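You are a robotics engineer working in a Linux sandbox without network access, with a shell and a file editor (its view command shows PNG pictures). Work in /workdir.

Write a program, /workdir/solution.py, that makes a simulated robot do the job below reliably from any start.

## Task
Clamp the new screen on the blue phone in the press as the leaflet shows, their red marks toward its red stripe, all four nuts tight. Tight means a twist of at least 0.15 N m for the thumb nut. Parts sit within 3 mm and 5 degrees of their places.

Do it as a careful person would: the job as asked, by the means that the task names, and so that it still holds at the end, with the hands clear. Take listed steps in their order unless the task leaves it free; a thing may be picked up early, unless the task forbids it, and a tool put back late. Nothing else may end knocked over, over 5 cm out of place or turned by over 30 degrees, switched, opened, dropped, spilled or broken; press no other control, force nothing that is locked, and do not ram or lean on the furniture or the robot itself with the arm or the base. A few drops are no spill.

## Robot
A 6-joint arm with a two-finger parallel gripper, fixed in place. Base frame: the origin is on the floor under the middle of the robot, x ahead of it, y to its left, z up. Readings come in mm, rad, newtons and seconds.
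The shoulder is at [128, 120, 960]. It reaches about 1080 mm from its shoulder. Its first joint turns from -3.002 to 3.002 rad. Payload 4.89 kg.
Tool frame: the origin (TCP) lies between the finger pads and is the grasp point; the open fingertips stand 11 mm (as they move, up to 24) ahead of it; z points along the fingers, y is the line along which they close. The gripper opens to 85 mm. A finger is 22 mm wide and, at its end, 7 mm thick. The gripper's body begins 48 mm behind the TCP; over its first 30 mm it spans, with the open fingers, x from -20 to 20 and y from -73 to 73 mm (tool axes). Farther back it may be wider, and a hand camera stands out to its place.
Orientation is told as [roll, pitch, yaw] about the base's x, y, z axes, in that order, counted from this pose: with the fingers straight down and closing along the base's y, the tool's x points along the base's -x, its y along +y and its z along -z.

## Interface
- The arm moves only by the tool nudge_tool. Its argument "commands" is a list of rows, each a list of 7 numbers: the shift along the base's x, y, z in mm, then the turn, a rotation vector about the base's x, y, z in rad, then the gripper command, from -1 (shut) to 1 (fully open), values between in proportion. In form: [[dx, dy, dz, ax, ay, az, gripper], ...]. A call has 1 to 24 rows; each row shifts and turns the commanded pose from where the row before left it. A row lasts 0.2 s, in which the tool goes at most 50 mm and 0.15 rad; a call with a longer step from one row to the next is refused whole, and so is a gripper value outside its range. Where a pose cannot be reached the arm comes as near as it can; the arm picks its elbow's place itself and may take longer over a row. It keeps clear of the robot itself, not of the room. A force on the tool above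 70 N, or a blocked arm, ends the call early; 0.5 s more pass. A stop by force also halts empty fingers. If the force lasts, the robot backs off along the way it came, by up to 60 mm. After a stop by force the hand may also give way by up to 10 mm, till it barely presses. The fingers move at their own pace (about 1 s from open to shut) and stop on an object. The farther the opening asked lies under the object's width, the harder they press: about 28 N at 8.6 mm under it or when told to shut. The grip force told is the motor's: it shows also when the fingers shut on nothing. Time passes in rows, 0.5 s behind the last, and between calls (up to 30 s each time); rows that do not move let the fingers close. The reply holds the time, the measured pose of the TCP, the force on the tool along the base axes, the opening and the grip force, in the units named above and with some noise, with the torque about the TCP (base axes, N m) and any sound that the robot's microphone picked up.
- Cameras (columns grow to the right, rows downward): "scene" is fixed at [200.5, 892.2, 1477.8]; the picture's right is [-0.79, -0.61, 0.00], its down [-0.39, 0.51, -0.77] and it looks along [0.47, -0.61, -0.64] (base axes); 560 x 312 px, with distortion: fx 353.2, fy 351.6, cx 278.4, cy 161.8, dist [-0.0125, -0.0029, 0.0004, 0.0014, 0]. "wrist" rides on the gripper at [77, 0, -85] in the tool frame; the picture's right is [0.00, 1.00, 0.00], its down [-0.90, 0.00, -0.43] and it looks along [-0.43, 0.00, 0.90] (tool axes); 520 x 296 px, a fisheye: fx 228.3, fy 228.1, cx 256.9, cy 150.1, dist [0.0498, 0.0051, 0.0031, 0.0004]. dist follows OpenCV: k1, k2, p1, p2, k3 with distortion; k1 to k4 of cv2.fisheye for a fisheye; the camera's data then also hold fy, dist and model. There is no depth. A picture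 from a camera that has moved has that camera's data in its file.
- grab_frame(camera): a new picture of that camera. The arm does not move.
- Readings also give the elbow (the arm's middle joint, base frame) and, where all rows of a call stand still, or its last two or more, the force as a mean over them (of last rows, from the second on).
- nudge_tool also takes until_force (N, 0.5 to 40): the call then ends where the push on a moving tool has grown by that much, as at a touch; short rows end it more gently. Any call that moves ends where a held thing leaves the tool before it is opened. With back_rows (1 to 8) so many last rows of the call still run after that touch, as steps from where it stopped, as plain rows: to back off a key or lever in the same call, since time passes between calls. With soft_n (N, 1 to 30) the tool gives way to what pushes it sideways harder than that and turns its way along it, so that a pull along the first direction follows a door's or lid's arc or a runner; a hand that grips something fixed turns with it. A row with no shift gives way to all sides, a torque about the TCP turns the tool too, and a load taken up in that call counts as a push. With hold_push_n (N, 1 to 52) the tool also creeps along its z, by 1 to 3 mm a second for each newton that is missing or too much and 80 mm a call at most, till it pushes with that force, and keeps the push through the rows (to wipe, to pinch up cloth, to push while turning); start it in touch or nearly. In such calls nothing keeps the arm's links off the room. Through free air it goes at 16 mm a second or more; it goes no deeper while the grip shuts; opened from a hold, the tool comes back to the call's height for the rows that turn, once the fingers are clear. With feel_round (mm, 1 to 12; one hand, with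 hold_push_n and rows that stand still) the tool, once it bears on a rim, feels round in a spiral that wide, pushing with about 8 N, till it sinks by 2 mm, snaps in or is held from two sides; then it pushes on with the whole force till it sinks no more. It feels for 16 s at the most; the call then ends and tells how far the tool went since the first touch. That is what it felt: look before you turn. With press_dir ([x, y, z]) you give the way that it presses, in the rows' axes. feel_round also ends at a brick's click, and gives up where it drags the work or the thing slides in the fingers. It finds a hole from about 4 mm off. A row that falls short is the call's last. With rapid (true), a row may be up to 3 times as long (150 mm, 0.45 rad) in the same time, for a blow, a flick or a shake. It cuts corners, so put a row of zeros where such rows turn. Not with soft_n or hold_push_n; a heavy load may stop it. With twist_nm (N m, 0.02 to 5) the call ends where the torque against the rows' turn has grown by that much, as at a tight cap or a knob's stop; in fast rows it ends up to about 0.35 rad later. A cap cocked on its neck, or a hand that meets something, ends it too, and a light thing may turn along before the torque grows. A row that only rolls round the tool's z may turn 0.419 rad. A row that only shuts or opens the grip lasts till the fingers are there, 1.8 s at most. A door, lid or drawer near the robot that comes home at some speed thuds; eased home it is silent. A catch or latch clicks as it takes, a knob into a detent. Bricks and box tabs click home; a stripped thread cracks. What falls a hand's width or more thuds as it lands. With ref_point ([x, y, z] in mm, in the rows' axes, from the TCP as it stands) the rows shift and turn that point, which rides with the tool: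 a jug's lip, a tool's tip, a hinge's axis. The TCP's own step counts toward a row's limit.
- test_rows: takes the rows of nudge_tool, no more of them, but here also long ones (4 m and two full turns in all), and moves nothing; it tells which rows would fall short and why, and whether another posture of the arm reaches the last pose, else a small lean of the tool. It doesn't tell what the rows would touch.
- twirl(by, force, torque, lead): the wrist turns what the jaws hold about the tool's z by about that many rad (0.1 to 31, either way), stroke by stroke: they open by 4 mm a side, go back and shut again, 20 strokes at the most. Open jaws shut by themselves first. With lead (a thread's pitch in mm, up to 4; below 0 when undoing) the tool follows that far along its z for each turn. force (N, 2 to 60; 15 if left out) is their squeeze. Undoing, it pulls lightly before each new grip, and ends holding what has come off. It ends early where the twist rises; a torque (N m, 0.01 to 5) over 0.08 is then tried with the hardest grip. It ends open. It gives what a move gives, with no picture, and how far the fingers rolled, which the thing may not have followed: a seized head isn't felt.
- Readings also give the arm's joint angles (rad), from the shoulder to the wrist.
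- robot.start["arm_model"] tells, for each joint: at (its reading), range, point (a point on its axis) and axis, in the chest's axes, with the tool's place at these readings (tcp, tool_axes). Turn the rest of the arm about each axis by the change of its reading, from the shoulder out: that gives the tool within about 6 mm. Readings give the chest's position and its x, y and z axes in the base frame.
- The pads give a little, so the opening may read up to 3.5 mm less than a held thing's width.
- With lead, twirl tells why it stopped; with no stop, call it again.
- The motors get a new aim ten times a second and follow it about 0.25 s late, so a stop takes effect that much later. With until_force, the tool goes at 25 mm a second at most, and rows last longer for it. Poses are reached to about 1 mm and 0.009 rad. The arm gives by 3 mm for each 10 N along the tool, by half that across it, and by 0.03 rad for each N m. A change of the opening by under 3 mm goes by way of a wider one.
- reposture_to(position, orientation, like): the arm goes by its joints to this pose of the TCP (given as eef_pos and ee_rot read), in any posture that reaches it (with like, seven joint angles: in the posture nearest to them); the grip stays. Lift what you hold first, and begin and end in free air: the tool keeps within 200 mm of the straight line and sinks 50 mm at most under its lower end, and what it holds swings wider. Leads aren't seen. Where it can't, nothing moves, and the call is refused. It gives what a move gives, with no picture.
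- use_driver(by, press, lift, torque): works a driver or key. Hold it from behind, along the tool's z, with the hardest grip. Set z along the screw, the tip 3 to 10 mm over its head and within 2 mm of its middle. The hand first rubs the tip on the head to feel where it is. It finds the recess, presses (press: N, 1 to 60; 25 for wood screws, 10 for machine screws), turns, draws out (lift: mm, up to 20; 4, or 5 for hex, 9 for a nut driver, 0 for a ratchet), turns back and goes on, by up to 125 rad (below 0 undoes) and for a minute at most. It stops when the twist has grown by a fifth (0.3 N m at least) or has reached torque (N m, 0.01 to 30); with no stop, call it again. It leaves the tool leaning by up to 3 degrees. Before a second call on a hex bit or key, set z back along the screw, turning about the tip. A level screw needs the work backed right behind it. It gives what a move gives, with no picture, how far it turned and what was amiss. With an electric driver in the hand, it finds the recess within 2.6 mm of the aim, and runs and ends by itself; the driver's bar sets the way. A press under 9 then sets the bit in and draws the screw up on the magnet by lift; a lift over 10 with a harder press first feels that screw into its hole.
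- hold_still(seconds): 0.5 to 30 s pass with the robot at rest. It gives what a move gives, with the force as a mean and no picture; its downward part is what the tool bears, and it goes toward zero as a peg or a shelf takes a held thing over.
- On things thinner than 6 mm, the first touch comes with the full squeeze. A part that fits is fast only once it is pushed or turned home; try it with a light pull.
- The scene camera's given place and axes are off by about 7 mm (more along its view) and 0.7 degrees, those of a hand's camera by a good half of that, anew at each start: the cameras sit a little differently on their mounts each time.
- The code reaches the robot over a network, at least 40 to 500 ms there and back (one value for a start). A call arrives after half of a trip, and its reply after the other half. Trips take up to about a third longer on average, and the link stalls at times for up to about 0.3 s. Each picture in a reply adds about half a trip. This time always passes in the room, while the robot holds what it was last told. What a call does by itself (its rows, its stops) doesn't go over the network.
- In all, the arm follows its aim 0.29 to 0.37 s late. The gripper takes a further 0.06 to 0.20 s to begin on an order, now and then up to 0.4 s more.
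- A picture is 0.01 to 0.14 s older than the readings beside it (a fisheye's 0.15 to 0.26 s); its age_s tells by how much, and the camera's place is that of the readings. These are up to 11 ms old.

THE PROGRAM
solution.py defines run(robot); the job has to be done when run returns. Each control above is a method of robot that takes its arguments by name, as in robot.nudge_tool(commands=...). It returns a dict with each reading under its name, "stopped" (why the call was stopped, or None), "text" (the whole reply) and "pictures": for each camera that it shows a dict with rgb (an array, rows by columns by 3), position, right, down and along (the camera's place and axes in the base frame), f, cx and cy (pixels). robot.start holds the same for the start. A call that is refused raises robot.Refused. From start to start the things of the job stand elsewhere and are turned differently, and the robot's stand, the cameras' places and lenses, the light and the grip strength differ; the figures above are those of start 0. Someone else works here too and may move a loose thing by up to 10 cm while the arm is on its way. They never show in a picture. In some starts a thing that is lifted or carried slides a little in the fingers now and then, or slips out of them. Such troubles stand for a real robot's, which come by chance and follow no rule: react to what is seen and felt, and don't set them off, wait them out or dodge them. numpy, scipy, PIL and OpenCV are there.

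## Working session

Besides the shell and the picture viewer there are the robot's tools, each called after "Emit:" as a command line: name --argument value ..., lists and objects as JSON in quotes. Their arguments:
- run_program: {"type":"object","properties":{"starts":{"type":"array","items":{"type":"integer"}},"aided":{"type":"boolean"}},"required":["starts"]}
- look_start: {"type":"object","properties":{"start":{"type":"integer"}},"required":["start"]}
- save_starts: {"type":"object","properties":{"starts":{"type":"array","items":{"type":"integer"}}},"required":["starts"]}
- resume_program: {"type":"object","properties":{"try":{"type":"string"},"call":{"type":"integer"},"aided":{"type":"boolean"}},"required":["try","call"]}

Start 0 reads:
t: 0.0
eef_pos: [564.4, -132.2, 1095.9]
ee_rot: [0.0, 0.0, 0.0]
ft_force: [-0.2, 0.8, -0.5]
ft_torque: [0.0, 0.0, -0.03]
finger_gap: 84.9
finger_force: 0.1
joint angles: [-0.517, 0.035, 0.0, 1.656, 1.691, 1.571, -0.517]
elbow: [77.0, 1.3, 1386.1]
chest position: [0.0, 0.0, 960.0]
chest axes: [[1.0, 0.0, 0.0], [0.0, 1.0, 0.0], [0.0, 0.0, 1.0]]
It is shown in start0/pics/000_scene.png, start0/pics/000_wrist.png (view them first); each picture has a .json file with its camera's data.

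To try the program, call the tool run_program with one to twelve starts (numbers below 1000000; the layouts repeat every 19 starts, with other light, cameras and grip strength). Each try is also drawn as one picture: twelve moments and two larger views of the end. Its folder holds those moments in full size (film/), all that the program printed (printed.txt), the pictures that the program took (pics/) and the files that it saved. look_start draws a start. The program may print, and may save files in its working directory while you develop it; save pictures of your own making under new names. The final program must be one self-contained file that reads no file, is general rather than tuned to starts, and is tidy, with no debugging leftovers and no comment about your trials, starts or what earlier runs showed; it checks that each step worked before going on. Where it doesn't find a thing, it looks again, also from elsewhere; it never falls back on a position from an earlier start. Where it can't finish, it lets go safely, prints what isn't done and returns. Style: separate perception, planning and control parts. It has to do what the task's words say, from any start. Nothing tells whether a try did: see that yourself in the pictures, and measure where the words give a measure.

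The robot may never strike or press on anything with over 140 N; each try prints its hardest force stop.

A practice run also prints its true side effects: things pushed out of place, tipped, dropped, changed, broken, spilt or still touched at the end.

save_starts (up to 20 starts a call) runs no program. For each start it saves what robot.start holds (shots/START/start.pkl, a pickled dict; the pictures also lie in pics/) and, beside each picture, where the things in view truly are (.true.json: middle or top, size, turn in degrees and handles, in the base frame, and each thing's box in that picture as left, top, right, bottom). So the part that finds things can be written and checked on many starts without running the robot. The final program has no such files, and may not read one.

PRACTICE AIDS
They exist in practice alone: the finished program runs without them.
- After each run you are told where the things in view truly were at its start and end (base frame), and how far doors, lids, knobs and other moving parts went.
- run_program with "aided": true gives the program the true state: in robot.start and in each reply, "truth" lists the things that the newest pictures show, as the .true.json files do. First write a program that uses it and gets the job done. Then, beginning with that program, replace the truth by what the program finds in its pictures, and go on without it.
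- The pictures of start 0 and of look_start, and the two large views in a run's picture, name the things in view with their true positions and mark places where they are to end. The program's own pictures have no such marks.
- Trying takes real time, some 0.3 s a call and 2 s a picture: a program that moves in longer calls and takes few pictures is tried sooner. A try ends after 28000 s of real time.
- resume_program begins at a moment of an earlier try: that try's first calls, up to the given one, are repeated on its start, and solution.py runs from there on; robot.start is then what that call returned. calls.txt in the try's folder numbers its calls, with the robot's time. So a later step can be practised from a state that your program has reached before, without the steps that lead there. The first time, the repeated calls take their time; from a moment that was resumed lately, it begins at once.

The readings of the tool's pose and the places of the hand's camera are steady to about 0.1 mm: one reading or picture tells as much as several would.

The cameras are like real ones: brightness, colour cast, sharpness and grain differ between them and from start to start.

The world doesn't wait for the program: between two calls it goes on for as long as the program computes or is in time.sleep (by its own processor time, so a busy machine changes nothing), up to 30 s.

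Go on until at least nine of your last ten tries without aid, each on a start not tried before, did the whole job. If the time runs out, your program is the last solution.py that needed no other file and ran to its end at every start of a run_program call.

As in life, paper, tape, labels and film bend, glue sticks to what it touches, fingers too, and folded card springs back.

```bash
cd /workdir; ls -laR . | head -50; cat start0/pics/*.json; nproc; free -g
```

```text
.:
total 16
drwxr-xr-x  4 agent agent 4096 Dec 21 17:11 .
drwxr-xr-x 22 root  root  4096 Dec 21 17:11 ..
drwxr-xr-x  2 agent agent 4096 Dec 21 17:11 pics
drwxr-xr-x  3 agent agent 4096 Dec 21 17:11 start0

./pics:
total 8
drwxr-xr-x 2 agent agent 4096 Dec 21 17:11 .
drwxr-xr-x 4 agent agent 4096 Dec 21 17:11 ..

./start0:
total 12
drwxr-xr-x 3 agent agent 4096 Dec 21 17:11 .
drwxr-xr-x 4 agent agent 4096 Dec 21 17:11 ..
drwxr-xr-x 2 agent agent 4096 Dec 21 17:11 pics

./start0/pics:
total 492
drwxr-xr-x 2 agent agent   4096 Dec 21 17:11 .
drwxr-xr-x 3 agent agent   4096 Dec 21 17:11 ..
-rw-r--r-- 1 agent agent    276 Jan  1  1970 000_scene.json
-rw-r--r-- 1 agent agent 261119 Jan  1  1970 000_scene.png
-rw-r--r-- 1 agent agent    271 Jan  1  1970 000_wrist.json
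-rw-r--r-- 1 agent agent 223868 Jan  1  1970 000_wrist.png
{"position": [200.5, 892.2, 1477.8], "right": [-0.7912, -0.6115, 0.0], "down": [-0.3925, 0.5079, -0.7668], "along": [0.4689, -0.6067, -0.6419], "f": 353.2, "cx": 278.4, "cy": 161.8, "fy": 351.6, "dist": [-0.0125, -0.0029, 0.0004, 0.0014, 0], "model": "radial", "age_s": 0.037}{"position": [487.8, -132.9, 1180.9], "right": [0.0004, 1.0, -0.0006], "down": [0.9033, -0.0001, 0.4292], "along": [0.4292, -0.0007, -0.9033], "f": 228.3, "cx": 256.9, "cy": 150.1, "fy": 228.1, "dist": [0.0498, 0.0051, 0.0031, 0.0004], "model": "fisheye", "age_s": 0.213}2
               total        used        free      shared  buff/cache   available
Mem:               3           0           3           0           0           3
Swap:              0           0           0
```

View /workdir/start0/pics/000_scene.png

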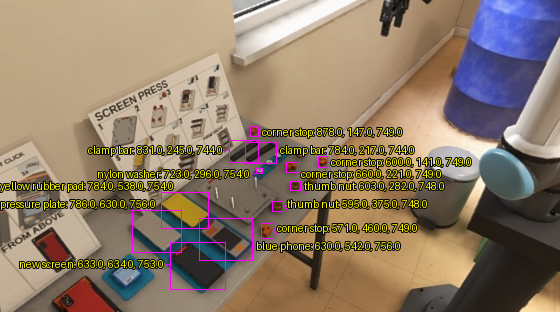

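View /workdir/start0/pics/000_wrist.png

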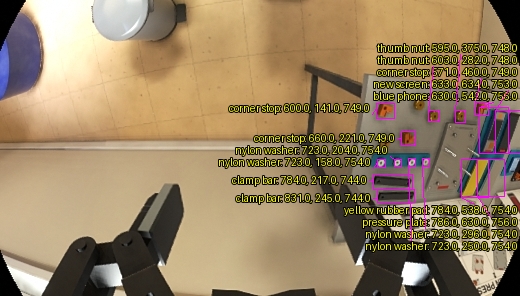

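Emit:
save_starts --starts '[0,1,2,3,4,5,6,7,8,9,10,11,12,13,14,15,16,17,18]'

```text
shots/0: start.pkl, pics/000_scene.true.json, pics/000_wrist.true.json
shots/1: start.pkl, pics/000_scene.true.json, pics/000_wrist.true.json
shots/2: start.pkl, pics/000_scene.true.json, pics/000_wrist.true.json
shots/3: start.pkl, pics/000_scene.true.json, pics/000_wrist.true.json
shots/4: start.pkl, pics/000_scene.true.json, pics/000_wrist.true.json
shots/5: start.pkl, pics/000_scene.true.json, pics/000_wrist.true.json
shots/6: start.pkl, pics/000_scene.true.json, pics/000_wrist.true.json
shots/7: start.pkl, pics/000_scene.true.json, pics/000_wrist.true.json
shots/8: start.pkl, pics/000_scene.true.json, pics/000_wrist.true.json
shots/9: start.pkl, pics/000_scene.true.json, pics/000_wrist.true.json
shots/10: start.pkl, pics/000_scene.true.json, pics/000_wrist.true.json
shots/11: start.pkl, pics/000_scene.true.json, pics/000_wrist.true.json
shots/12: start.pkl, pics/000_scene.true.json, pics/000_wrist.true.json
shots/13: start.pkl, pics/000_scene.true.json, pics/000_wrist.true.json
shots/14: start.pkl, pics/000_scene.true.json, pics/000_wrist.true.json
shots/15: start.pkl, pics/000_scene.true.json, pics/000_wrist.true.json
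shots/16: start.pkl, pics/000_scene.true.json, pics/000_wrist.true.json
shots/17: start.pkl, pics/000_scene.true.json, pics/000_wrist.true.json
shots/18: start.pkl, pics/000_scene.true.json, pics/000_wrist.true.json
```

Emit:
look_start --start 1

```text
t: 0.0
eef_pos: [538.0, -165.8, 1016.3]
ee_rot: [0.0, 0.0, 0.0]
ft_force: [-0.4, 0.3, 0.5]
ft_torque: [0.0, -0.01, 0.02]
finger_gap: 85.3
finger_force: 0.1
joint angles: [-0.602, 0.038, 0.0, 1.861, 1.899, 1.571, -0.602]
elbow: [76.4, -5.9, 1384.0]
chest position: [-0.0, 0.0, 960.1]
chest axes: [[1.0, 0.0, 0.0], [0.0, 1.0, 0.0], [0.0, 0.0, 1.0]]
pictures: runs/002_start1/pics/000_scene.png, runs/002_start1/pics/000_wrist.png
```

```bash
cd /workdir; ls -R shots/0 runs; cat shots/0/pics/000_scene.true.json; echo; cat shots/0/pics/000_wrist.true.json; echo; python3 -c "
import pickle
d=pickle.load(open('shots/0/start.pkl','rb'))
for k,v in d.items():
    if k=='pictures':
        for c,p in v.items(): print(c,{a:(b if a!='rgb' else b.shape) for a,b in p.items()})
    else: print(k,v)
"; python3 -V; pip list 2>/dev/null
```

```text
runs:
002_start1

runs/002_start1:
pics

runs/002_start1/pics:
000_scene.json
000_scene.png
000_wrist.json
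000_wrist.png

shots/0:
pics
start.pkl

shots/0/pics:
000_scene.json
000_scene.png
000_scene.true.json
000_wrist.json
000_wrist.png
000_wrist.true.json
{"time_s": 0.0, "things": [{"name": "blue phone", "centre": [630.0, 542.0, 756.0], "size": [58.0, 130.0, 8.0], "yaw": -91.0, "tilt": 0, "foot_top_z": [752.0, 760.0], "box": [199, 218, 252, 260]}, {"name": "new screen", "centre": [633.0, 634.0, 753.0], "size": [58.0, 130.0, 2.0], "yaw": -91.0, "tilt": 0, "foot_top_z": [752.0, 754.0], "box": [170, 242, 225, 289]}, {"name": "yellow rubber pad", "centre": [784.0, 538.0, 754.0], "size": [58.0, 130.0, 5.0], "yaw": -91.0, "tilt": 0, "foot_top_z": [752.0, 757.0], "box": [161, 192, 208, 228]}, {"name": "pressure plate", "centre": [786.0, 630.0, 756.0], "size": [58.0, 130.0, 8.0], "yaw": -91.0, "tilt": 0, "foot_top_z": [752.0, 760.0], "box": [132, 210, 181, 252]}, {"name": "clamp bar", "centre": [784.0, 217.0, 744.0], "size": [116.0, 20.0, 9.0], "yaw": -97.0, "tilt": 0, "foot_top_z": [740.0, 749.0], "box": [245, 142, 276, 163]}, {"name": "clamp bar", "centre": [831.0, 245.0, 744.0], "size": [116.0, 20.0, 9.0], "yaw": -93.0, "tilt": 0, "foot_top_z": [740.0, 749.0], "box": [229, 140, 258, 162]}, {"name": "corner stop", "centre": [571.0, 460.0, 749.0], "size": [26.0, 26.0, 19.0], "yaw": 6.0, "tilt": 0, "foot_top_z": [740.0, 759.0], "box": [261, 223, 273, 238]}, {"name": "nylon washer", "centre": [723.0, 296.0, 754.0], "size": [18.0, 18.0, 4.0], "yaw": -90.0, "tilt": 0, "foot_top_z": [752.0, 756.0], "box": [256, 168, 262, 173]}, {"name": "corner stop", "centre": [878.0, 147.0, 749.0], "size": [26.0, 26.0, 19.0], "yaw": 0.0, "tilt": 0, "foot_top_z": [740.0, 759.0], "box": [250, 126, 258, 136]}, {"name": "nylon washer", "centre": [723.0, 250.0, 754.0], "size": [18.0, 18.0, 4.0], "yaw": -90.0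, "tilt": 0, "foot_top_z": [752.0, 756.0]}, {"name": "corner stop", "centre": [660.0, 221.0, 749.0], "size": [26.0, 26.0, 19.0], "yaw": 105.0, "tilt": 0, "foot_top_z": [740.0, 759.0], "box": [286, 162, 297, 172]}, {"name": "nylon washer", "centre": [723.0, 204.0, 754.0], "size": [18.0, 18.0, 4.0], "yaw": -90.0, "tilt": 0, "foot_top_z": [752.0, 756.0]}, {"name": "corner stop", "centre": [600.0, 141.0, 749.0], "size": [26.0, 26.0, 19.0], "yaw": -10.0, "tilt": 0, "foot_top_z": [740.0, 759.0], "box": [318, 156, 327, 167]}, {"name": "nylon washer", "centre": [723.0, 158.0, 754.0], "size": [18.0, 18.0, 4.0], "yaw": -90.0, "tilt": 0, "foot_top_z": [752.0, 756.0]}, {"name": "thumb nut", "centre": [603.0, 282.0, 748.0], "size": [26.0, 26.0, 16.0], "yaw": -27.0, "tilt": 0, "foot_top_z": [740.0, 756.0], "box": [290, 181, 300, 190]}, {"name": "thumb nut", "centre": [595.0, 375.0, 748.0], "size": [26.0, 26.0, 16.0], "yaw": -81.0, "tilt": 0, "foot_top_z": [740.0, 756.0], "box": [272, 201, 283, 211]}]}
{"time_s": 0.0, "things": [{"name": "blue phone", "centre": [630.0, 542.0, 756.0], "size": [58.0, 130.0, 8.0], "yaw": -91.0, "tilt": 0, "foot_top_z": [752.0, 760.0], "box": [479, 107, 508, 153]}, {"name": "new screen", "centre": [633.0, 634.0, 753.0], "size": [58.0, 130.0, 2.0], "yaw": -91.0, "tilt": 0, "foot_top_z": [752.0, 754.0], "box": [495, 110, 521, 153]}, {"name": "yellow rubber pad", "centre": [784.0, 538.0, 754.0], "size": [58.0, 130.0, 5.0], "yaw": -91.0, "tilt": 0, "foot_top_z": [752.0, 757.0], "box": [461, 159, 488, 197]}, {"name": "pressure plate", "centre": [786.0, 630.0, 756.0], "size": [58.0, 130.0, 8.0], "yaw": -91.0, "tilt": 0, "foot_top_z": [752.0, 760.0], "box": [477, 159, 504, 196]}, {"name": "clamp bar", "centre": [784.0, 217.0, 744.0], "size": [116.0, 20.0, 9.0], "yaw":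 -97.0, "tilt": 0, "foot_top_z": [740.0, 749.0], "box": [373, 174, 412, 189]}, {"name": "clamp bar", "centre": [831.0, 245.0, 744.0], "size": [116.0, 20.0, 9.0], "yaw": -93.0, "tilt": 0, "foot_top_z": [740.0, 749.0], "box": [377, 189, 414, 202]}, {"name": "corner stop", "centre": [571.0, 460.0, 749.0], "size": [26.0, 26.0, 19.0], "yaw": 6.0, "tilt": 0, "foot_top_z": [740.0, 759.0], "box": [475, 102, 488, 115]}, {"name": "nylon washer", "centre": [723.0, 296.0, 754.0], "size": [18.0, 18.0, 4.0], "yaw": -90.0, "tilt": 0, "foot_top_z": [752.0, 756.0], "box": [422, 158, 429, 166]}, {"name": "corner stop", "centre": [878.0, 147.0, 749.0], "size": [26.0, 26.0, 19.0], "yaw": 0.0, "tilt": 0, "foot_top_z": [740.0, 759.0]}, {"name": "nylon washer", "centre": [723.0, 250.0, 754.0], "size": [18.0, 18.0, 4.0], "yaw": -90.0, "tilt": 0, "foot_top_z": [752.0, 756.0], "box": [408, 158, 415, 166]}, {"name": "corner stop", "centre": [660.0, 221.0, 749.0], "size": [26.0, 26.0, 19.0], "yaw": 105.0, "tilt": 0, "foot_top_z": [740.0, 759.0], "box": [401, 131, 415, 145]}, {"name": "nylon washer", "centre": [723.0, 204.0, 754.0], "size": [18.0, 18.0, 4.0], "yaw": -90.0, "tilt": 0, "foot_top_z": [752.0, 756.0], "box": [394, 159, 401, 166]}, {"name": "corner stop", "centre": [600.0, 141.0, 749.0], "size": [26.0, 26.0, 19.0], "yaw": -10.0, "tilt": 0, "foot_top_z": [740.0, 759.0], "box": [376, 103, 394, 118]}, {"name": "nylon washer", "centre": [723.0, 158.0, 754.0], "size": [18.0, 18.0, 4.0], "yaw": -90.0, "tilt": 0, "foot_top_z": [752.0, 756.0], "box": [377, 159, 385, 167]}, {"name": "thumb nut", "centre": [603.0, 282.0, 748.0], "size": [26.0, 26.0, 16.0], "yaw": -27.0, "tilt": 0, "foot_top_z": [740.0, 756.0], "box": [428, 110, 439, 121]}, {"name": "thumb nut", "centre": [595.0, 375.0, 748.0], "size":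 [26.0, 26.0, 16.0], "yaw": -81.0, "tilt": 0, "foot_top_z": [740.0, 756.0], "box": [455, 110, 465, 122]}]}
stopped None
text t: 0.0
eef_pos: [564.4, -132.2, 1095.9]
ee_rot: [0.0, 0.0, 0.0]
ft_force: [-0.2, 0.8, -0.5]
ft_torque: [0.0, 0.0, -0.03]
finger_gap: 84.9
finger_force: 0.1
joint angles: [-0.517, 0.035, 0.0, 1.656, 1.691, 1.571, -0.517]
elbow: [77.0, 1.3, 1386.1]
chest position: [0.0, 0.0, 960.0]
chest axes: [[1.0, 0.0, 0.0], [0.0, 1.0, 0.0], [0.0, 0.0, 1.0]]
t 0.0
eef_pos [564.4, -132.2, 1095.9]
ee_rot [0.0, 0.0, 0.0]
ft_force [-0.2, 0.8, -0.5]
ft_torque [0.0, 0.0, -0.03]
finger_gap 84.9
finger_force 0.1
joint angles [-0.517, 0.035, 0.0, 1.656, 1.691, 1.571, -0.517]
elbow [77.0, 1.3, 1386.1]
chest position [0.0, 0.0, 960.0]
chest axes [[1.0, 0.0, 0.0], [0.0, 1.0, 0.0], [0.0, 0.0, 1.0]]
scene {'position': array([ 200.5,  892.2, 1477.8]), 'right': array([-0.7912, -0.6115,  0.    ]), 'down': array([-0.3925,  0.5079, -0.7668]), 'along': array([ 0.4689, -0.6067, -0.6419]), 'f': 353.2, 'cx': 278.4, 'cy': 161.8, 'fy': 351.6, 'dist': array([-0.0125, -0.0029,  0.0004,  0.0014,  0.    ]), 'model': 'radial', 'age_s': 0.037, 'rgb': (312, 560, 3)}
wrist {'position': array([ 487.8, -132.9, 1180.9]), 'right': array([ 4.e-04,  1.e+00, -6.e-04]), 'down': array([ 9.033e-01, -1.000e-04,  4.292e-01]), 'along': array([ 4.292e-01, -7.000e-04, -9.033e-01]), 'f': 228.3, 'cx': 256.9, 'cy': 150.1, 'fy': 228.1, 'dist': array([0.0498, 0.0051, 0.0031, 0.0004]), 'model': 'fisheye', 'age_s': 0.213, 'rgb': (296, 520, 3)}
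arm_model {'at': [-0.51644, 0.03456, 0.0, 1.65597, 1.6907, 1.5708, -0.51644], 'range': [[-2.96706, 2.96706], [-1.65806, 1.95477], [0.0, 0.0], [0.03491, 2.86234], [-1.15192, 4.76475], [-2.96706, 2.96706], [-3.05433, 3.05433]], 'point': [[60.0, 0.0, 0.0], [128.1, 120.0, 0.0], [128.1, 120.0, 0.0], [76.2, -1.2, 424.7], [414.7, -193.4, 377.9], [477.4, -82.9, 377.9], [564.3, -132.3, 277.9]], 'axis': [[0.0, 0.0, 1.0], [0.4938, 0.8696, 0.0], [0.0, 0.0, 0.0], [0.4938, 0.8696, 0.0], [-0.4938, -0.8696, 0.0], [-0.8696, 0.4938, 0.0], [0.0001, 0.0, -1.0]], 'slides': [False, False, False, False, False, False, False], 'tcp': [564.4, -132.3, 135.8], 'tool_axes': [[-1.0, 0.0, -0.0001], [0.0, 1.0, 0.0], [0.0001, 0.0, -1.0]]}
Python 3.13.15
```

```bash
cd /workdir; mkdir -p v; python3 -c "
import cv2,numpy as np
ims=[cv2.imread(f'shots/{i}/pics/000_scene.png') for i in range(19)]
print([i.shape for i in ims])
ims=[cv2.resize(i,(560,312)) for i in ims]
ims.append(ims[0]*0)
cv2.imwrite('v/a.png',np.vstack([np.hstack(ims[i:i+3]) for i in range(0,9,3)]))
cv2.imwrite('v/b.png',np.vstack([np.hstack(ims[i:i+3]) for i in range(9,18,3)]))
i=cv2.imread('shots/0/pics/000_scene.png')
cv2.imwrite('v/c.png',cv2.resize(i[40:,:340],None,fx=4,fy=4,interpolation=cv2.INTER_CUBIC))
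"
```

```text
[(312, 560, 3), (312, 560, 3), (312, 560, 3), (312, 560, 3), (312, 560, 3), (312, 560, 3), (312, 560, 3), (312, 560, 3), (312, 560, 3), (312, 560, 3), (312, 560, 3), (312, 560, 3), (312, 560, 3), (312, 560, 3), (312, 560, 3), (312, 560, 3), (312, 560, 3), (312, 560, 3), (312, 560, 3)]
```

View /workdir/v/a.png

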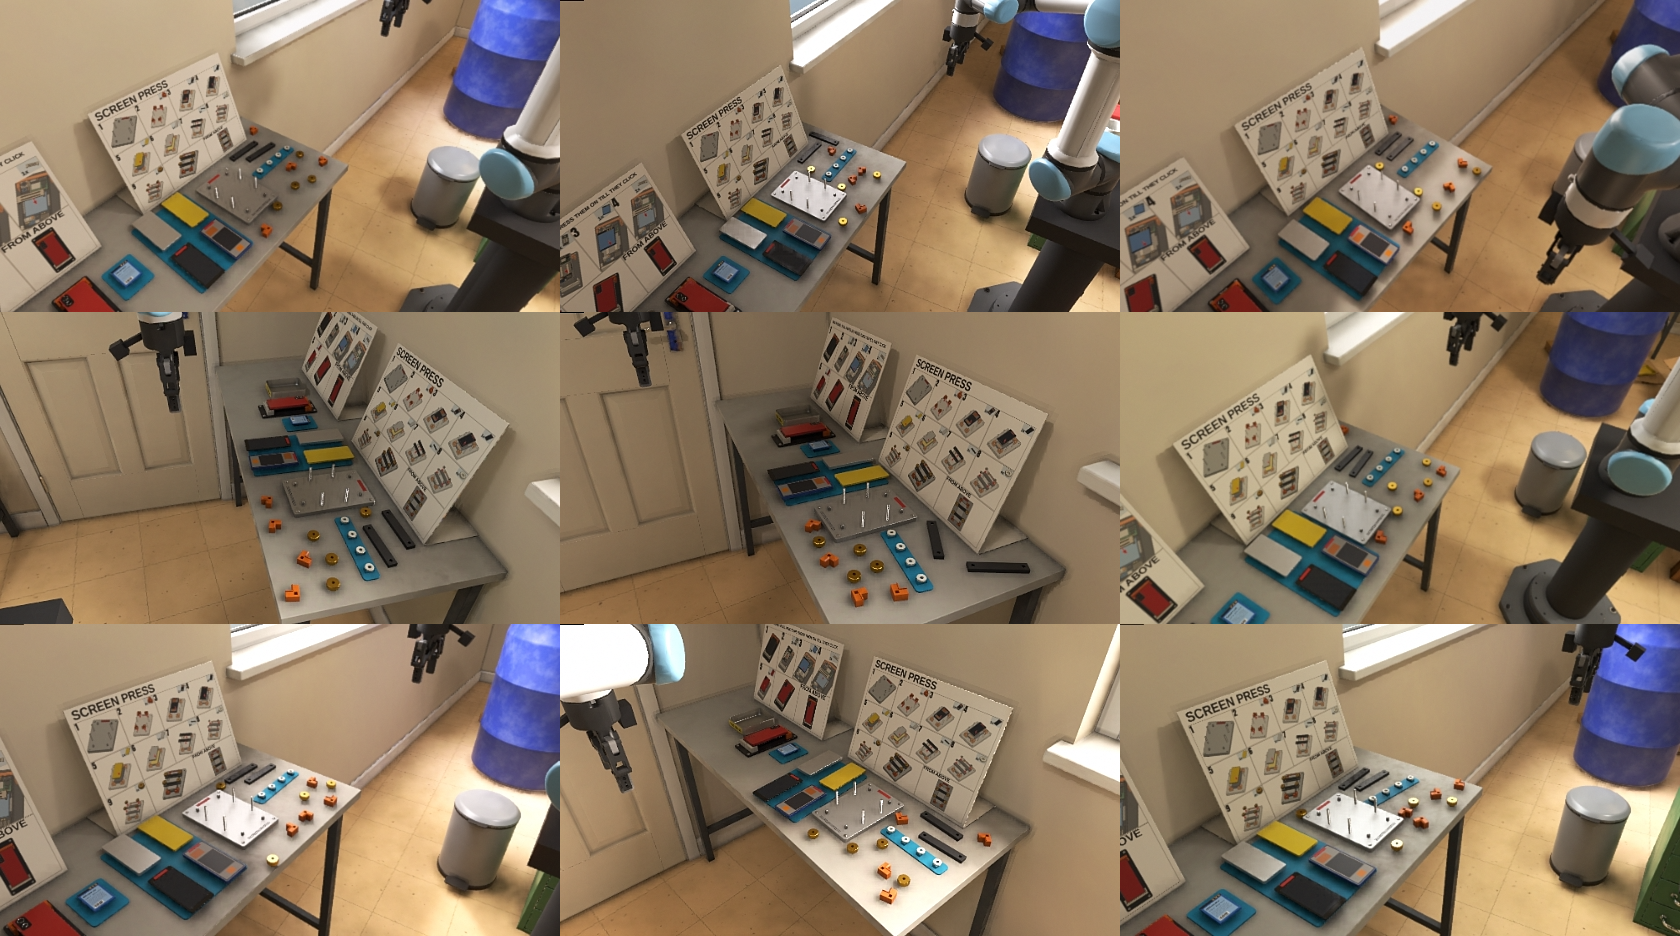

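View /workdir/v/b.png

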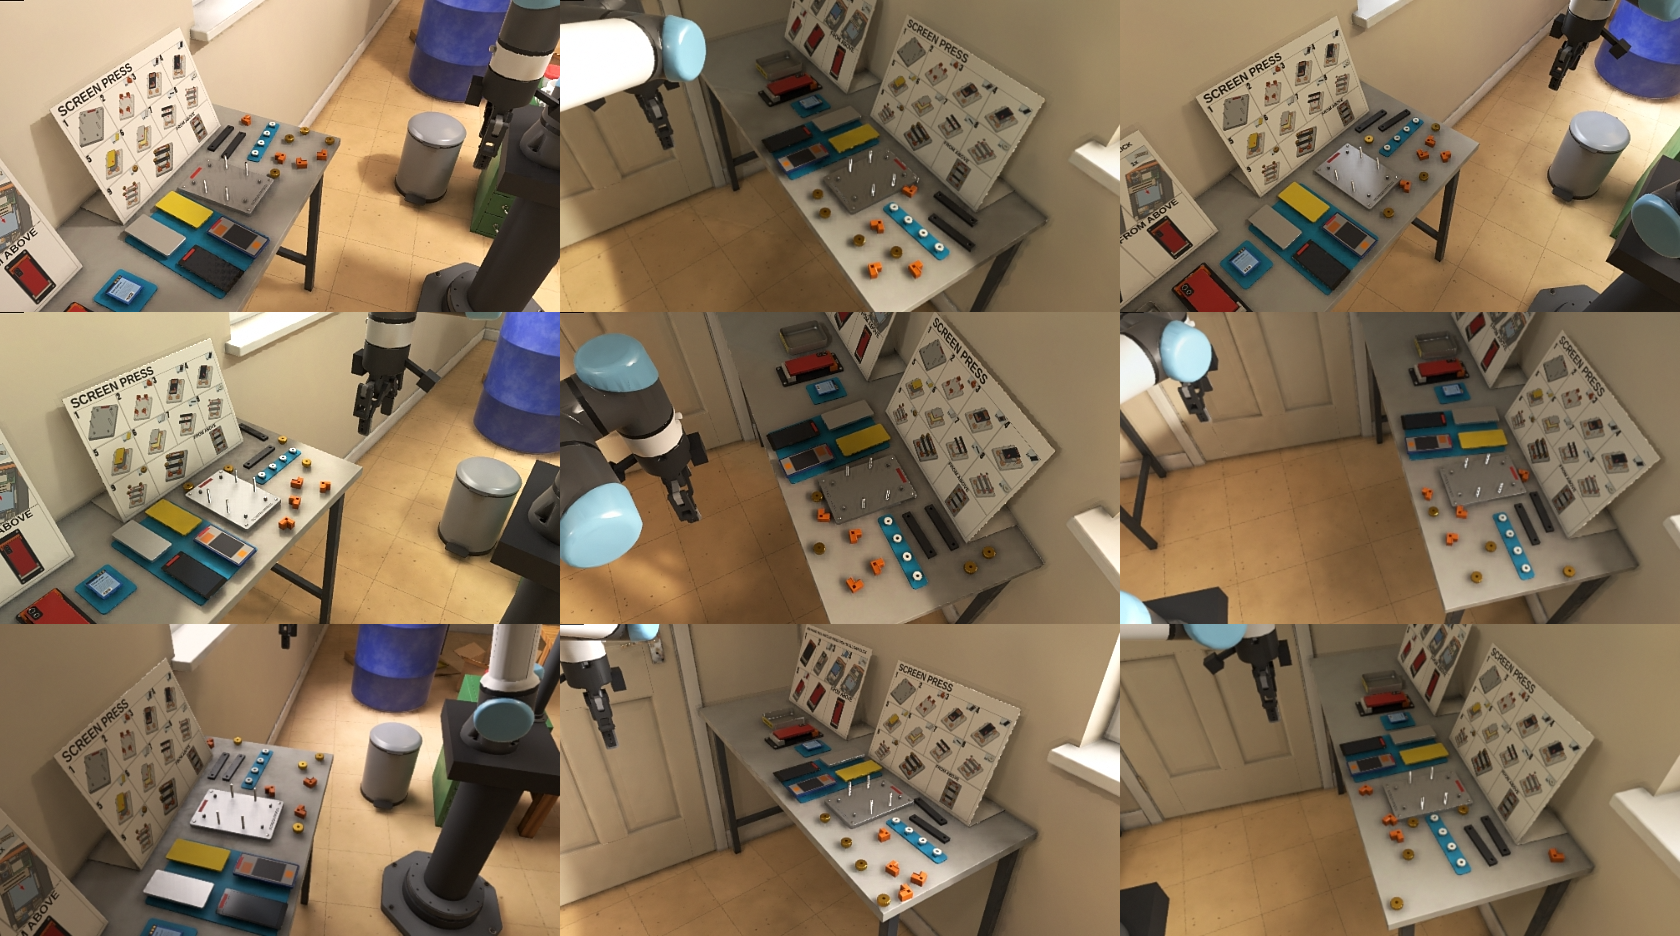

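View /workdir/v/c.png

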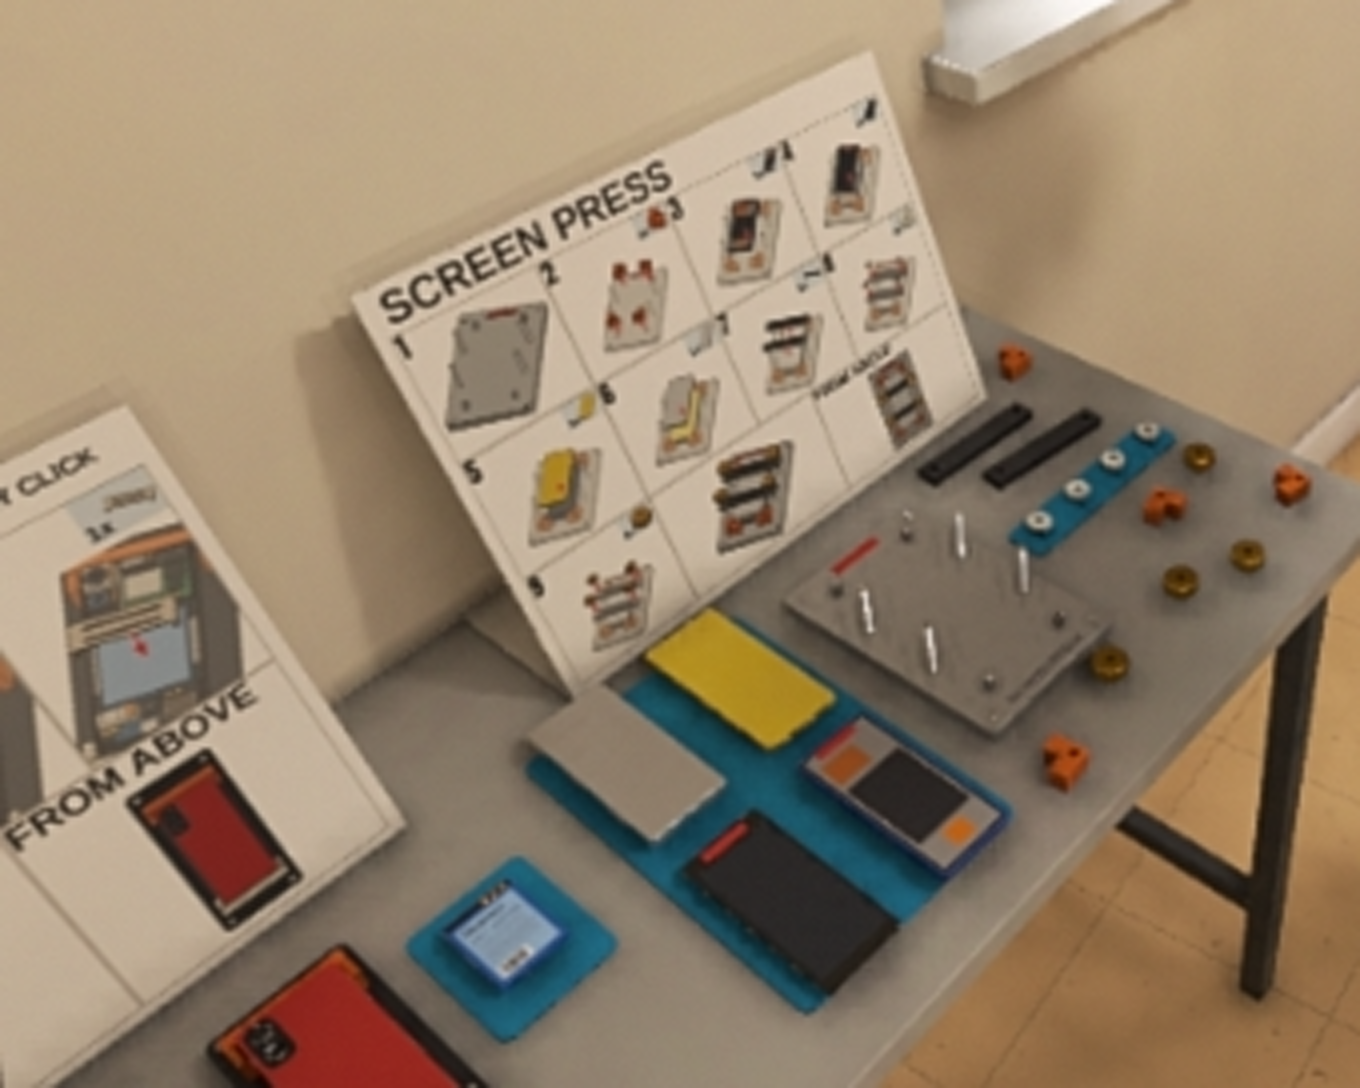

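```bash
cd /workdir; python3 -c "
import json,pickle
for i in range(19):
    d=pickle.load(open(f'shots/{i}/start.pkl','rb'))
    print('==',i,d['eef_pos'],d['chest position'],d['pictures']['scene']['position'], d['pictures']['wrist']['f'],d['pictures']['wrist']['cx'],d['pictures']['wrist']['cy'])
    t=json.load(open(f'shots/{i}/pics/000_scene.true.json'))
    by={}
    for th in t['things']:
        by.setdefault(th['name'],[]).append(tuple(int(x) for x in th['centre'])+(int(th['yaw']),))
    for k,v in by.items(): print('  ',k,*v)
" | head -120; cat runs/002_start1/pics/*.json
```

```text
== 0 [564.4, -132.2, 1095.9] [0.0, 0.0, 960.0] [ 200.5  892.2 1477.8] 228.3 256.9 150.1
   blue phone (630, 542, 756, -91)
   new screen (633, 634, 753, -91)
   yellow rubber pad (784, 538, 754, -91)
   pressure plate (786, 630, 756, -91)
   clamp bar (784, 217, 744, -97) (831, 245, 744, -93)
   corner stop (571, 460, 749, 6) (878, 147, 749, 0) (660, 221, 749, 105) (600, 141, 749, -10)
   nylon washer (723, 296, 754, -90) (723, 250, 754, -90) (723, 204, 754, -90) (723, 158, 754, -90)
   thumb nut (603, 282, 748, -27) (595, 375, 748, -81)
== 1 [538.0, -165.8, 1016.3] [-0.0, 0.0, 960.1] [ 214.2 1095.5 1717.7] 228.3 256.9 150.1
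   blue phone (684, 487, 756, -89)
   new screen (683, 579, 753, -89)
   yellow rubber pad (838, 488, 754, -89)
   pressure plate (837, 580, 756, -89)
   clamp bar (883, 94, 744, 1) (882, 185, 744, -91)
   corner stop (604, 317, 749, -123) (684, 225, 749, 152) (821, 143, 749, 3) (681, 174, 749, 122)
   nylon washer (764, 248, 754, -90) (764, 202, 754, -90) (765, 156, 754, -90) (765, 110, 754, -90)
   thumb nut (697, 275, 748, -109) (621, 393, 748, -141)
== 2 [306.9, 416.7, 1053.7] [-0.1, -0.0, 960.1] [ 323.6  807.4 1618.4] 228.3 256.9 150.1
   blue phone (674, 482, 756, -85)
   new screen (666, 574, 753, -85)
   yellow rubber pad (828, 497, 754, -85)
   pressure plate (819, 588, 756, -85)
   clamp bar (841, 172, 744, -88) (885, 179, 744, -88)
   corner stop (631, 204, 749, 60) (635, 383, 749, -174) (655, 99, 749, -138) (945, 90, 749, 21)
   nylon washer (772, 235, 754, -90) (772, 189, 754, -90) (772, 143, 754, -90) (772, 97, 754, -90)
   thumb nut (619, 281, 748, 73) (689, 275, 748, -109)
== 3 [393.1, 389.7, 1027.2] [0.1, -0.1, 960.0] [ 428.6 -353.6 1383.8] 228.3 256.9 150.1
   blue phone (616, 503, 756, -92)
   new screen (619, 595, 753, -92)
   yellow rubber pad (770, 498, 754, -92)
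   pressure plate (773, 590, 756, -92)
   clamp bar (772, 166, 744, -86) (832, 202, 744, -88)
   corner stop (565, 351, 749, 162) (608, 161, 749, -43) (568, 267, 749, -106) (560, 88, 749, 80)
   nylon washer (723, 246, 754, -90) (723, 200, 754, -90) (723, 154, 754, -90) (723, 108, 754, -90)
   thumb nut (641, 88, 748, -102) (641, 218, 748, -127)
== 4 [374.4, 480.5, 1054.1] [-0.0, -0.1, 960.0] [ 399.6 -456.6 1333.2] 228.3 256.9 150.1
   blue phone (676, 399, 756, -91)
   new screen (678, 491, 753, -91)
   yellow rubber pad (830, 396, 754, -91)
   pressure plate (831, 488, 756, -91)
   clamp bar (863, 118, 744, -117) (924, -2, 744, -25)
   corner stop (716, 15, 749, -15) (642, 254, 749, -137) (648, 32, 749, -96) (633, 138, 749, -155)
   nylon washer (783, 161, 754, -96) (778, 115, 754, -96) (773, 70, 754, -96) (768, 24, 754, -96)
   thumb nut (701, 143, 748, 164) (710, 87, 748, -3)
== 5 [556.9, 64.8, 1048.7] [-0.1, -0.0, 960.1] [ 249.   916.5 1511.6] 228.3 256.9 150.1
   blue phone (579, 562, 756, -90)
   new screen (579, 654, 753, -90)
   yellow rubber pad (733, 564, 754, -90)
   pressure plate (733, 656, 756, -90)
   clamp bar (737, 284, 744, -84) (782, 285, 744, -91)
   corner stop (873, 192, 749, 2) (516, 194, 749, 172) (544, 478, 749, -163) (534, 312, 749, -15)
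   nylon washer (678, 327, 754, -93) (676, 281, 754, -93) (673, 235, 754, -93) (671, 189, 754, -93)
   thumb nut (608, 322, 748, -109) (552, 389, 748, 175)
== 6 [529.4, -74.3, 1025.1] [-0.1, 0.0, 960.0] [ 189.3  979.3 1375.3] 228.3 256.9 150.1
   blue phone (685, 544, 756, -90)
   new screen (685, 636, 753, -90)
   yellow rubber pad (839, 544, 754, -90)
   pressure plate (839, 636, 756, -90)
   clamp bar (838, 204, 744, -91) (882, 235, 744, -91)
   corner stop (624, 293, 749, 92) (612, 199, 749, -84) (624, 355, 749, 0) (694, 156, 749, -176)
   nylon washer (762, 292, 754, -87) (765, 246, 754, -87) (767, 200, 754, -87) (770, 154, 754, -87)
   thumb nut (593, 463, 748, -170) (875, 325, 748, -127)
== 7 [195.6, 413.3, 1013.1] [0.2, -0.2, 959.9] [ 108.3 -297.9 1432.4] 228.3 256.9 150.1
   blue phone (574, 419, 756, -84)
   new screen (565, 511, 753, -84)
   yellow rubber pad (728, 434, 754, -84)
   pressure plate (719, 526, 756, -84)
   clamp bar (726, 88, 744, -86) (782, 135, 744, -91)
   corner stop (815, 38, 749, 133) (725, 211, 749, -34) (534, 66, 749, 20) (576, 115, 749, -87)
   nylon washer (673, 196, 754, -90) (673, 150, 754, -90) (673, 104, 754, -90) (673, 58, 754, -90)
   thumb nut (626, 177, 748, -91) (583, 71, 748, 86)
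== 8 [451.4, -29.4, 1029.4] [-0.1, -0.2, 960.1] [ 292.2  919.4 1344.3] 228.3 256.9 150.1
   blue phone (735, 444, 756, -90)
   new screen (735, 536, 753, -90)
   yellow rubber pad (889, 444, 754, -90)
   pressure plate (889, 536, 756, -90)
   clamp bar (887, 136, 744, -96) (932, 156, 744, -88)
   corner stop (729, 219, 749, 98) (681, 30, 749, -164) (680, 230, 749, 63) (712, 105, 749, -47)
   nylon washer (827, 216, 754, -100) (818, 171, 754, -100) (810, 126, 754, -100) (802, 80, 754, -100)
   thumb nut (931, 358, 748, -165) (681, 328, 748, -59)
== 9 [251.1, 371.4, 1018.3] [0.0, -0.0, 960.0] [ 324.1 1033.3 1476.4] 228.3 256.9 150.1
   blue phone (659, 542, 756, -97)
   new screen (670, 634, 753, -97)
   yellow rubber pad (812, 524, 754, -97)
   pressure plate (823, 615, 756, -97)
   clamp bar (834, 257, 744, -86) (882, 244, 744, -89)
   corner stop (693, 258, 749, 5) (597, 198, 749, -69) (854, 141, 749, 165) (633, 252, 749, -149)
   nylon washer (759, 272, 754, -83) (765, 226, 754, -83) (770, 181, 754, -83) (775, 135, 754, -83)
   thumb nut (679, 120, 748, -116) (677, 319, 748, 63)
== 10 [310.3, 424.3, 1004.4] [-0.1, 0.1, 960.0] [ 279.  -241.2 1500.4] 228.3 256.9 150.1
   blue phone (611, 451, 756, -91)
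   new screen (612, 543, 753, -91)
   yellow rubber pad (765, 449, 754, -91)
   pressure plate (766, 541, 756, -91)
   clamp bar (779, 83, 744, -81) (833, 128, 744, -83)
   corner stop (646, 179, 749, 155) (579, 91, 749, -110) (652, 49, 749, -94) (776, 226, 749, 20)
   nylon washer (709, 201, 754, -84) (714, 155, 754, -84) (719, 109, 754, -84) (724, 63, 754, -84)
   thumb nut (582, 329, 748, -30) (641, 102, 748, 37)
== 11 [436.5, -35.9, 1031.9] [0.2, 0.0, 959.8] [ 279.1  731.8 1566.7] 228.3 256.9 150.1
   blue phone (658, 454, 756, -89)
   new screen (656, 546, 753, -89)
   yellow rubber pad (812, 457, 754, -89)
   pressure plate (810, 549, 756, -89)
   clamp bar (827, 79, 744, -98) (880, 125, 744, -94)
   corner stop (646, 257, 749, 28) (687, 84, 749, -171) (676, 139, 749, -120) (620, 105, 749, 143)
   nylon washer (767, 185, 754, -88) (768, 139, 754, -88) (769, 93, 754, -88) (771, 47, 754, -88)
   thumb nut (829, 192, 748, -103) (626, 347, 748, -121)
== 12 [431.3, 195.4, 1016.8] [0.1, 0.1, 960.0] [ 165.9  848.8 1416.4] 228.3 256.9 150.1
   blue phone (625, 436, 756, -88)
   new screen (622, 528, 753, -88)
   yellow rubber pad (779, 440, 754, -88)
   pressure plate (776, 532, 756, -88)
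   clamp bar (777, 128, 744, -90) (876, 40, 744, 173)
   corner stop (627, 164, 749, -70) (560, 301, 749, 86) (589, 230, 749, 20) (560, 137, 749, 121)
   nylon washer (714, 197, 754, -90) (714, 151, 754, -90) (715, 105, 754, -90) (715, 59, 754, -90)
   thumb nut (654, 81, 748, -60) (833, 341, 748, -59)
== 13 [414.1, 258.6, 997.9] [0.1, -0.1, 960.2] [ 519.1 -187.4 1598.4] 228.3 256.9 150.1
   blue phone (662, 428, 756, -86)
   new screen (656, 520, 753, -86)
{"position": [214.2, 1095.5, 1717.7], "right": [-0.8532, -0.5215, 0.0], "down": [-0.3533, 0.578, -0.7356], "along": [0.3836, -0.6276, -0.6774], "f": 425.4, "cx": 278.4, "cy": 161.8, "fy": 423.5, "dist": [-0.0125, -0.0029, 0.0004, 0.0014, 0], "model": "radial", "age_s": 0.115}{"position": [460.2, -166.3, 1101.1], "right": [-0.0004, 1.0, -0.001], "down": [0.9034, 0.0008, 0.4287], "along": [0.4287, -0.0007, -0.9034], "f": 228.3, "cx": 256.9, "cy": 150.1, "fy": 228.1, "dist": [0.0498, 0.0051, 0.0031, 0.0004], "model": "fisheye", "age_s": 0.208}Exception ignored on flushing sys.stdout:
BrokenPipeError: [Errno 32] Broken pipe
```

View /workdir/runs/002_start1/pics/000_scene.png

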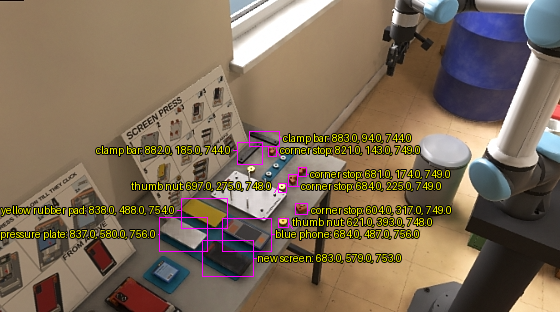

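```bash
cd /workdir; cat > geo.py <<'E'
import numpy as np, cv2, json
from scipy.spatial.transform import Rotation as Rot
class Cam:
    def __init__(s,p):
        s.p=np.array(p['position'],float); s.R=np.array([p['right'],p['down'],p['along']],float)
        u,_,vt=np.linalg.svd(s.R); s.R=u@vt
        s.K=np.array([[p['f'],0,p['cx']],[0,p.get('fy',p['f']),p['cy']],[0,0,1.]]); s.D=np.array(p['dist'],float); s.fish=p['model']=='fisheye'
        s.rgb=p.get('rgb')
    def proj(s,P):
        P=np.asarray(P,float); sh=P.shape[:-1]
        c=(P.reshape(-1,3)-s.p)@s.R.T
        if s.fish:
            r=np.hypot(c[:,0],c[:,1])+1e-9; t=np.arctan2(r,c[:,2]); t2=t*t
            d=t*(1+t2*(s.D[0]+t2*(s.D[1]+t2*(s.D[2]+t2*s.D[3]))))/r
            x,y=c[:,0]*d,c[:,1]*d
        else:
            a,b=c[:,0]/c[:,2],c[:,1]/c[:,2]; r2=a*a+b*b; k=1+r2*(s.D[0]+r2*(s.D[1]+r2*s.D[4]))
            x=a*k+2*s.D[2]*a*b+s.D[3]*(r2+2*a*a); y=b*k+s.D[2]*(r2+2*b*b)+2*s.D[3]*a*b
        return np.stack([x*s.K[0,0]+s.K[0,2],y*s.K[1,1]+s.K[1,2]],-1).reshape(*sh,2)
    def ray(s,uv):
        uv=np.asarray(uv,float).reshape(-1,1,2)
        n=(cv2.fisheye.undistortPoints(uv,s.K,s.D) if s.fish else cv2.undistortPoints(uv,s.K,s.D)).reshape(-1,2)
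        d=np.c_[n,np.ones(len(n))]@s.R
        return d/np.linalg.norm(d,axis=1,keepdims=True)
    def onz(s,uv,z):
        d=s.ray(uv); return s.p+d*((z-s.p[2])/d[:,2])[:,None]
    def plane(s,o,ex,ey,w,h,res,interp=cv2.INTER_CUBIC):
        a=(np.arange(int(w/res))-(int(w/res)-1)/2)*res; b=(np.arange(int(h/res))-(int(h/res)-1)/2)*res
        P=np.asarray(o)+a[None,:,None]*np.asarray(ex)+b[:,None,None]*np.asarray(ey)
        uv=s.proj(P).astype(np.float32)
        return cv2.remap(s.rgb,uv[...,0],uv[...,1],interp)
    def top(s,o,w,h,res):
        "x up, y left"
        return s.plane(o,[0,-1,0],[-1,0,0],w,h,res)
def load(path):
    p=json.load(open(path.replace('.png','.json'))); p['rgb']=cv2.imread(path)[...,::-1].copy(); return Cam(p)
def save(path,rgb): cv2.imwrite(path,np.ascontiguousarray(rgb[...,::-1]))
E
python3 -c "
from geo import *
c=load('shots/0/pics/000_scene.png')
print(c.onz([[572/4,695/4+40],[987/4,398/4+40],[785/4,603/4+40],[1000/4,730/4+40],[1113/4,625/4+40]],740))
b=c.onz([[572/4,695/4+40],[987/4,398/4+40]],740)
for k,uv in enumerate([[352/4,298/4+40],[870/4,50/4+40]]):
    d=c.ray(uv)[0]; print(c.p+d*(b[k,1]-c.p[1])/d[1])
import json
for i in range(19):
    t=json.load(open(f'shots/{i}/pics/000_scene.true.json'));t2=json.load(open(f'shots/{i}/pics/000_wrist.true.json'))
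    print(i,len(t['things']),len(t2['things']),set((x['name'],tuple(x['size']),tuple(x['foot_top_z'])) for x in t['things']+t2['things'] if x['name'] in('blue phone','thumb nut') or x['name'] not in ['new screen','yellow rubber pad','pressure plate','clamp bar','corner stop','nylon washer']))
ims=[load(f'shots/{i}/pics/000_scene.png').top([730,350,745],750,550,1.6) for i in range(19)]
ims.append(ims[0]*0)
save('v/a.png',np.vstack([np.hstack(ims[i:i+4]) for i in range(0,20,4)]))
"
```

```text
[[898.97883639 602.98996526 740.        ]
 [902.89167257 165.75347445 740.        ]
 [850.20457951 450.24082212 740.        ]
 [643.37940767 444.6065508  740.        ]
 [643.77694619 319.39563257 740.        ]]
[1001.22390609  602.98996526 1025.00108584]
[1002.91243629  165.75347445 1033.77630131]
0 16 16 {('thumb nut', (26.0, 26.0, 16.0), (740.0, 756.0)), ('blue phone', (58.0, 130.0, 8.0), (752.0, 760.0))}
1 16 16 {('thumb nut', (26.0, 26.0, 16.0), (740.0, 756.0)), ('blue phone', (58.0, 130.0, 8.0), (752.0, 760.0))}
2 16 16 {('thumb nut', (26.0, 26.0, 16.0), (740.0, 756.0)), ('blue phone', (58.0, 130.0, 8.0), (752.0, 760.0))}
3 16 16 {('thumb nut', (26.0, 26.0, 16.0), (740.0, 756.0)), ('blue phone', (58.0, 130.0, 8.0), (752.0, 760.0))}
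4 16 16 {('thumb nut', (26.0, 26.0, 16.0), (740.0, 756.0)), ('blue phone', (58.0, 130.0, 8.0), (752.0, 760.0))}
5 16 16 {('thumb nut', (26.0, 26.0, 16.0), (740.0, 756.0)), ('blue phone', (58.0, 130.0, 8.0), (752.0, 760.0))}
6 16 16 {('thumb nut', (26.0, 26.0, 16.0), (740.0, 756.0)), ('blue phone', (58.0, 130.0, 8.0), (752.0, 760.0))}
7 16 16 {('thumb nut', (26.0, 26.0, 16.0), (740.0, 756.0)), ('blue phone', (58.0, 130.0, 8.0), (752.0, 760.0))}
8 16 16 {('thumb nut', (26.0, 26.0, 16.0), (740.0, 756.0)), ('blue phone', (58.0, 130.0, 8.0), (752.0, 760.0))}
9 16 16 {('thumb nut', (26.0, 26.0, 16.0), (740.0, 756.0)), ('blue phone', (58.0, 130.0, 8.0), (752.0, 760.0))}
10 16 16 {('thumb nut', (26.0, 26.0, 16.0), (740.0, 756.0)), ('blue phone', (58.0, 130.0, 8.0), (752.0, 760.0))}
11 16 16 {('thumb nut', (26.0, 26.0, 16.0), (740.0, 756.0)), ('blue phone', (58.0, 130.0, 8.0), (752.0, 760.0))}
12 16 16 {('thumb nut', (26.0, 26.0, 16.0), (740.0, 756.0)), ('blue phone', (58.0, 130.0, 8.0), (752.0, 760.0))}
13 16 16 {('thumb nut', (26.0, 26.0, 16.0), (740.0, 756.0)), ('blue phone', (58.0, 130.0, 8.0), (752.0, 760.0))}
14 16 16 {('thumb nut', (26.0, 26.0, 16.0), (740.0, 756.0)), ('blue phone', (58.0, 130.0, 8.0), (752.0, 760.0))}
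15 16 16 {('thumb nut', (26.0, 26.0, 16.0), (740.0, 756.0)), ('blue phone', (58.0, 130.0, 8.0), (752.0, 760.0))}
16 16 16 {('thumb nut', (26.0, 26.0, 16.0), (740.0, 756.0)), ('blue phone', (58.0, 130.0, 8.0), (752.0, 760.0))}
17 16 16 {('thumb nut', (26.0, 26.0, 16.0), (740.0, 756.0)), ('blue phone', (58.0, 130.0, 8.0), (752.0, 760.0))}
18 16 16 {('thumb nut', (26.0, 26.0, 16.0), (740.0, 756.0)), ('blue phone', (58.0, 130.0, 8.0), (752.0, 760.0))}
```

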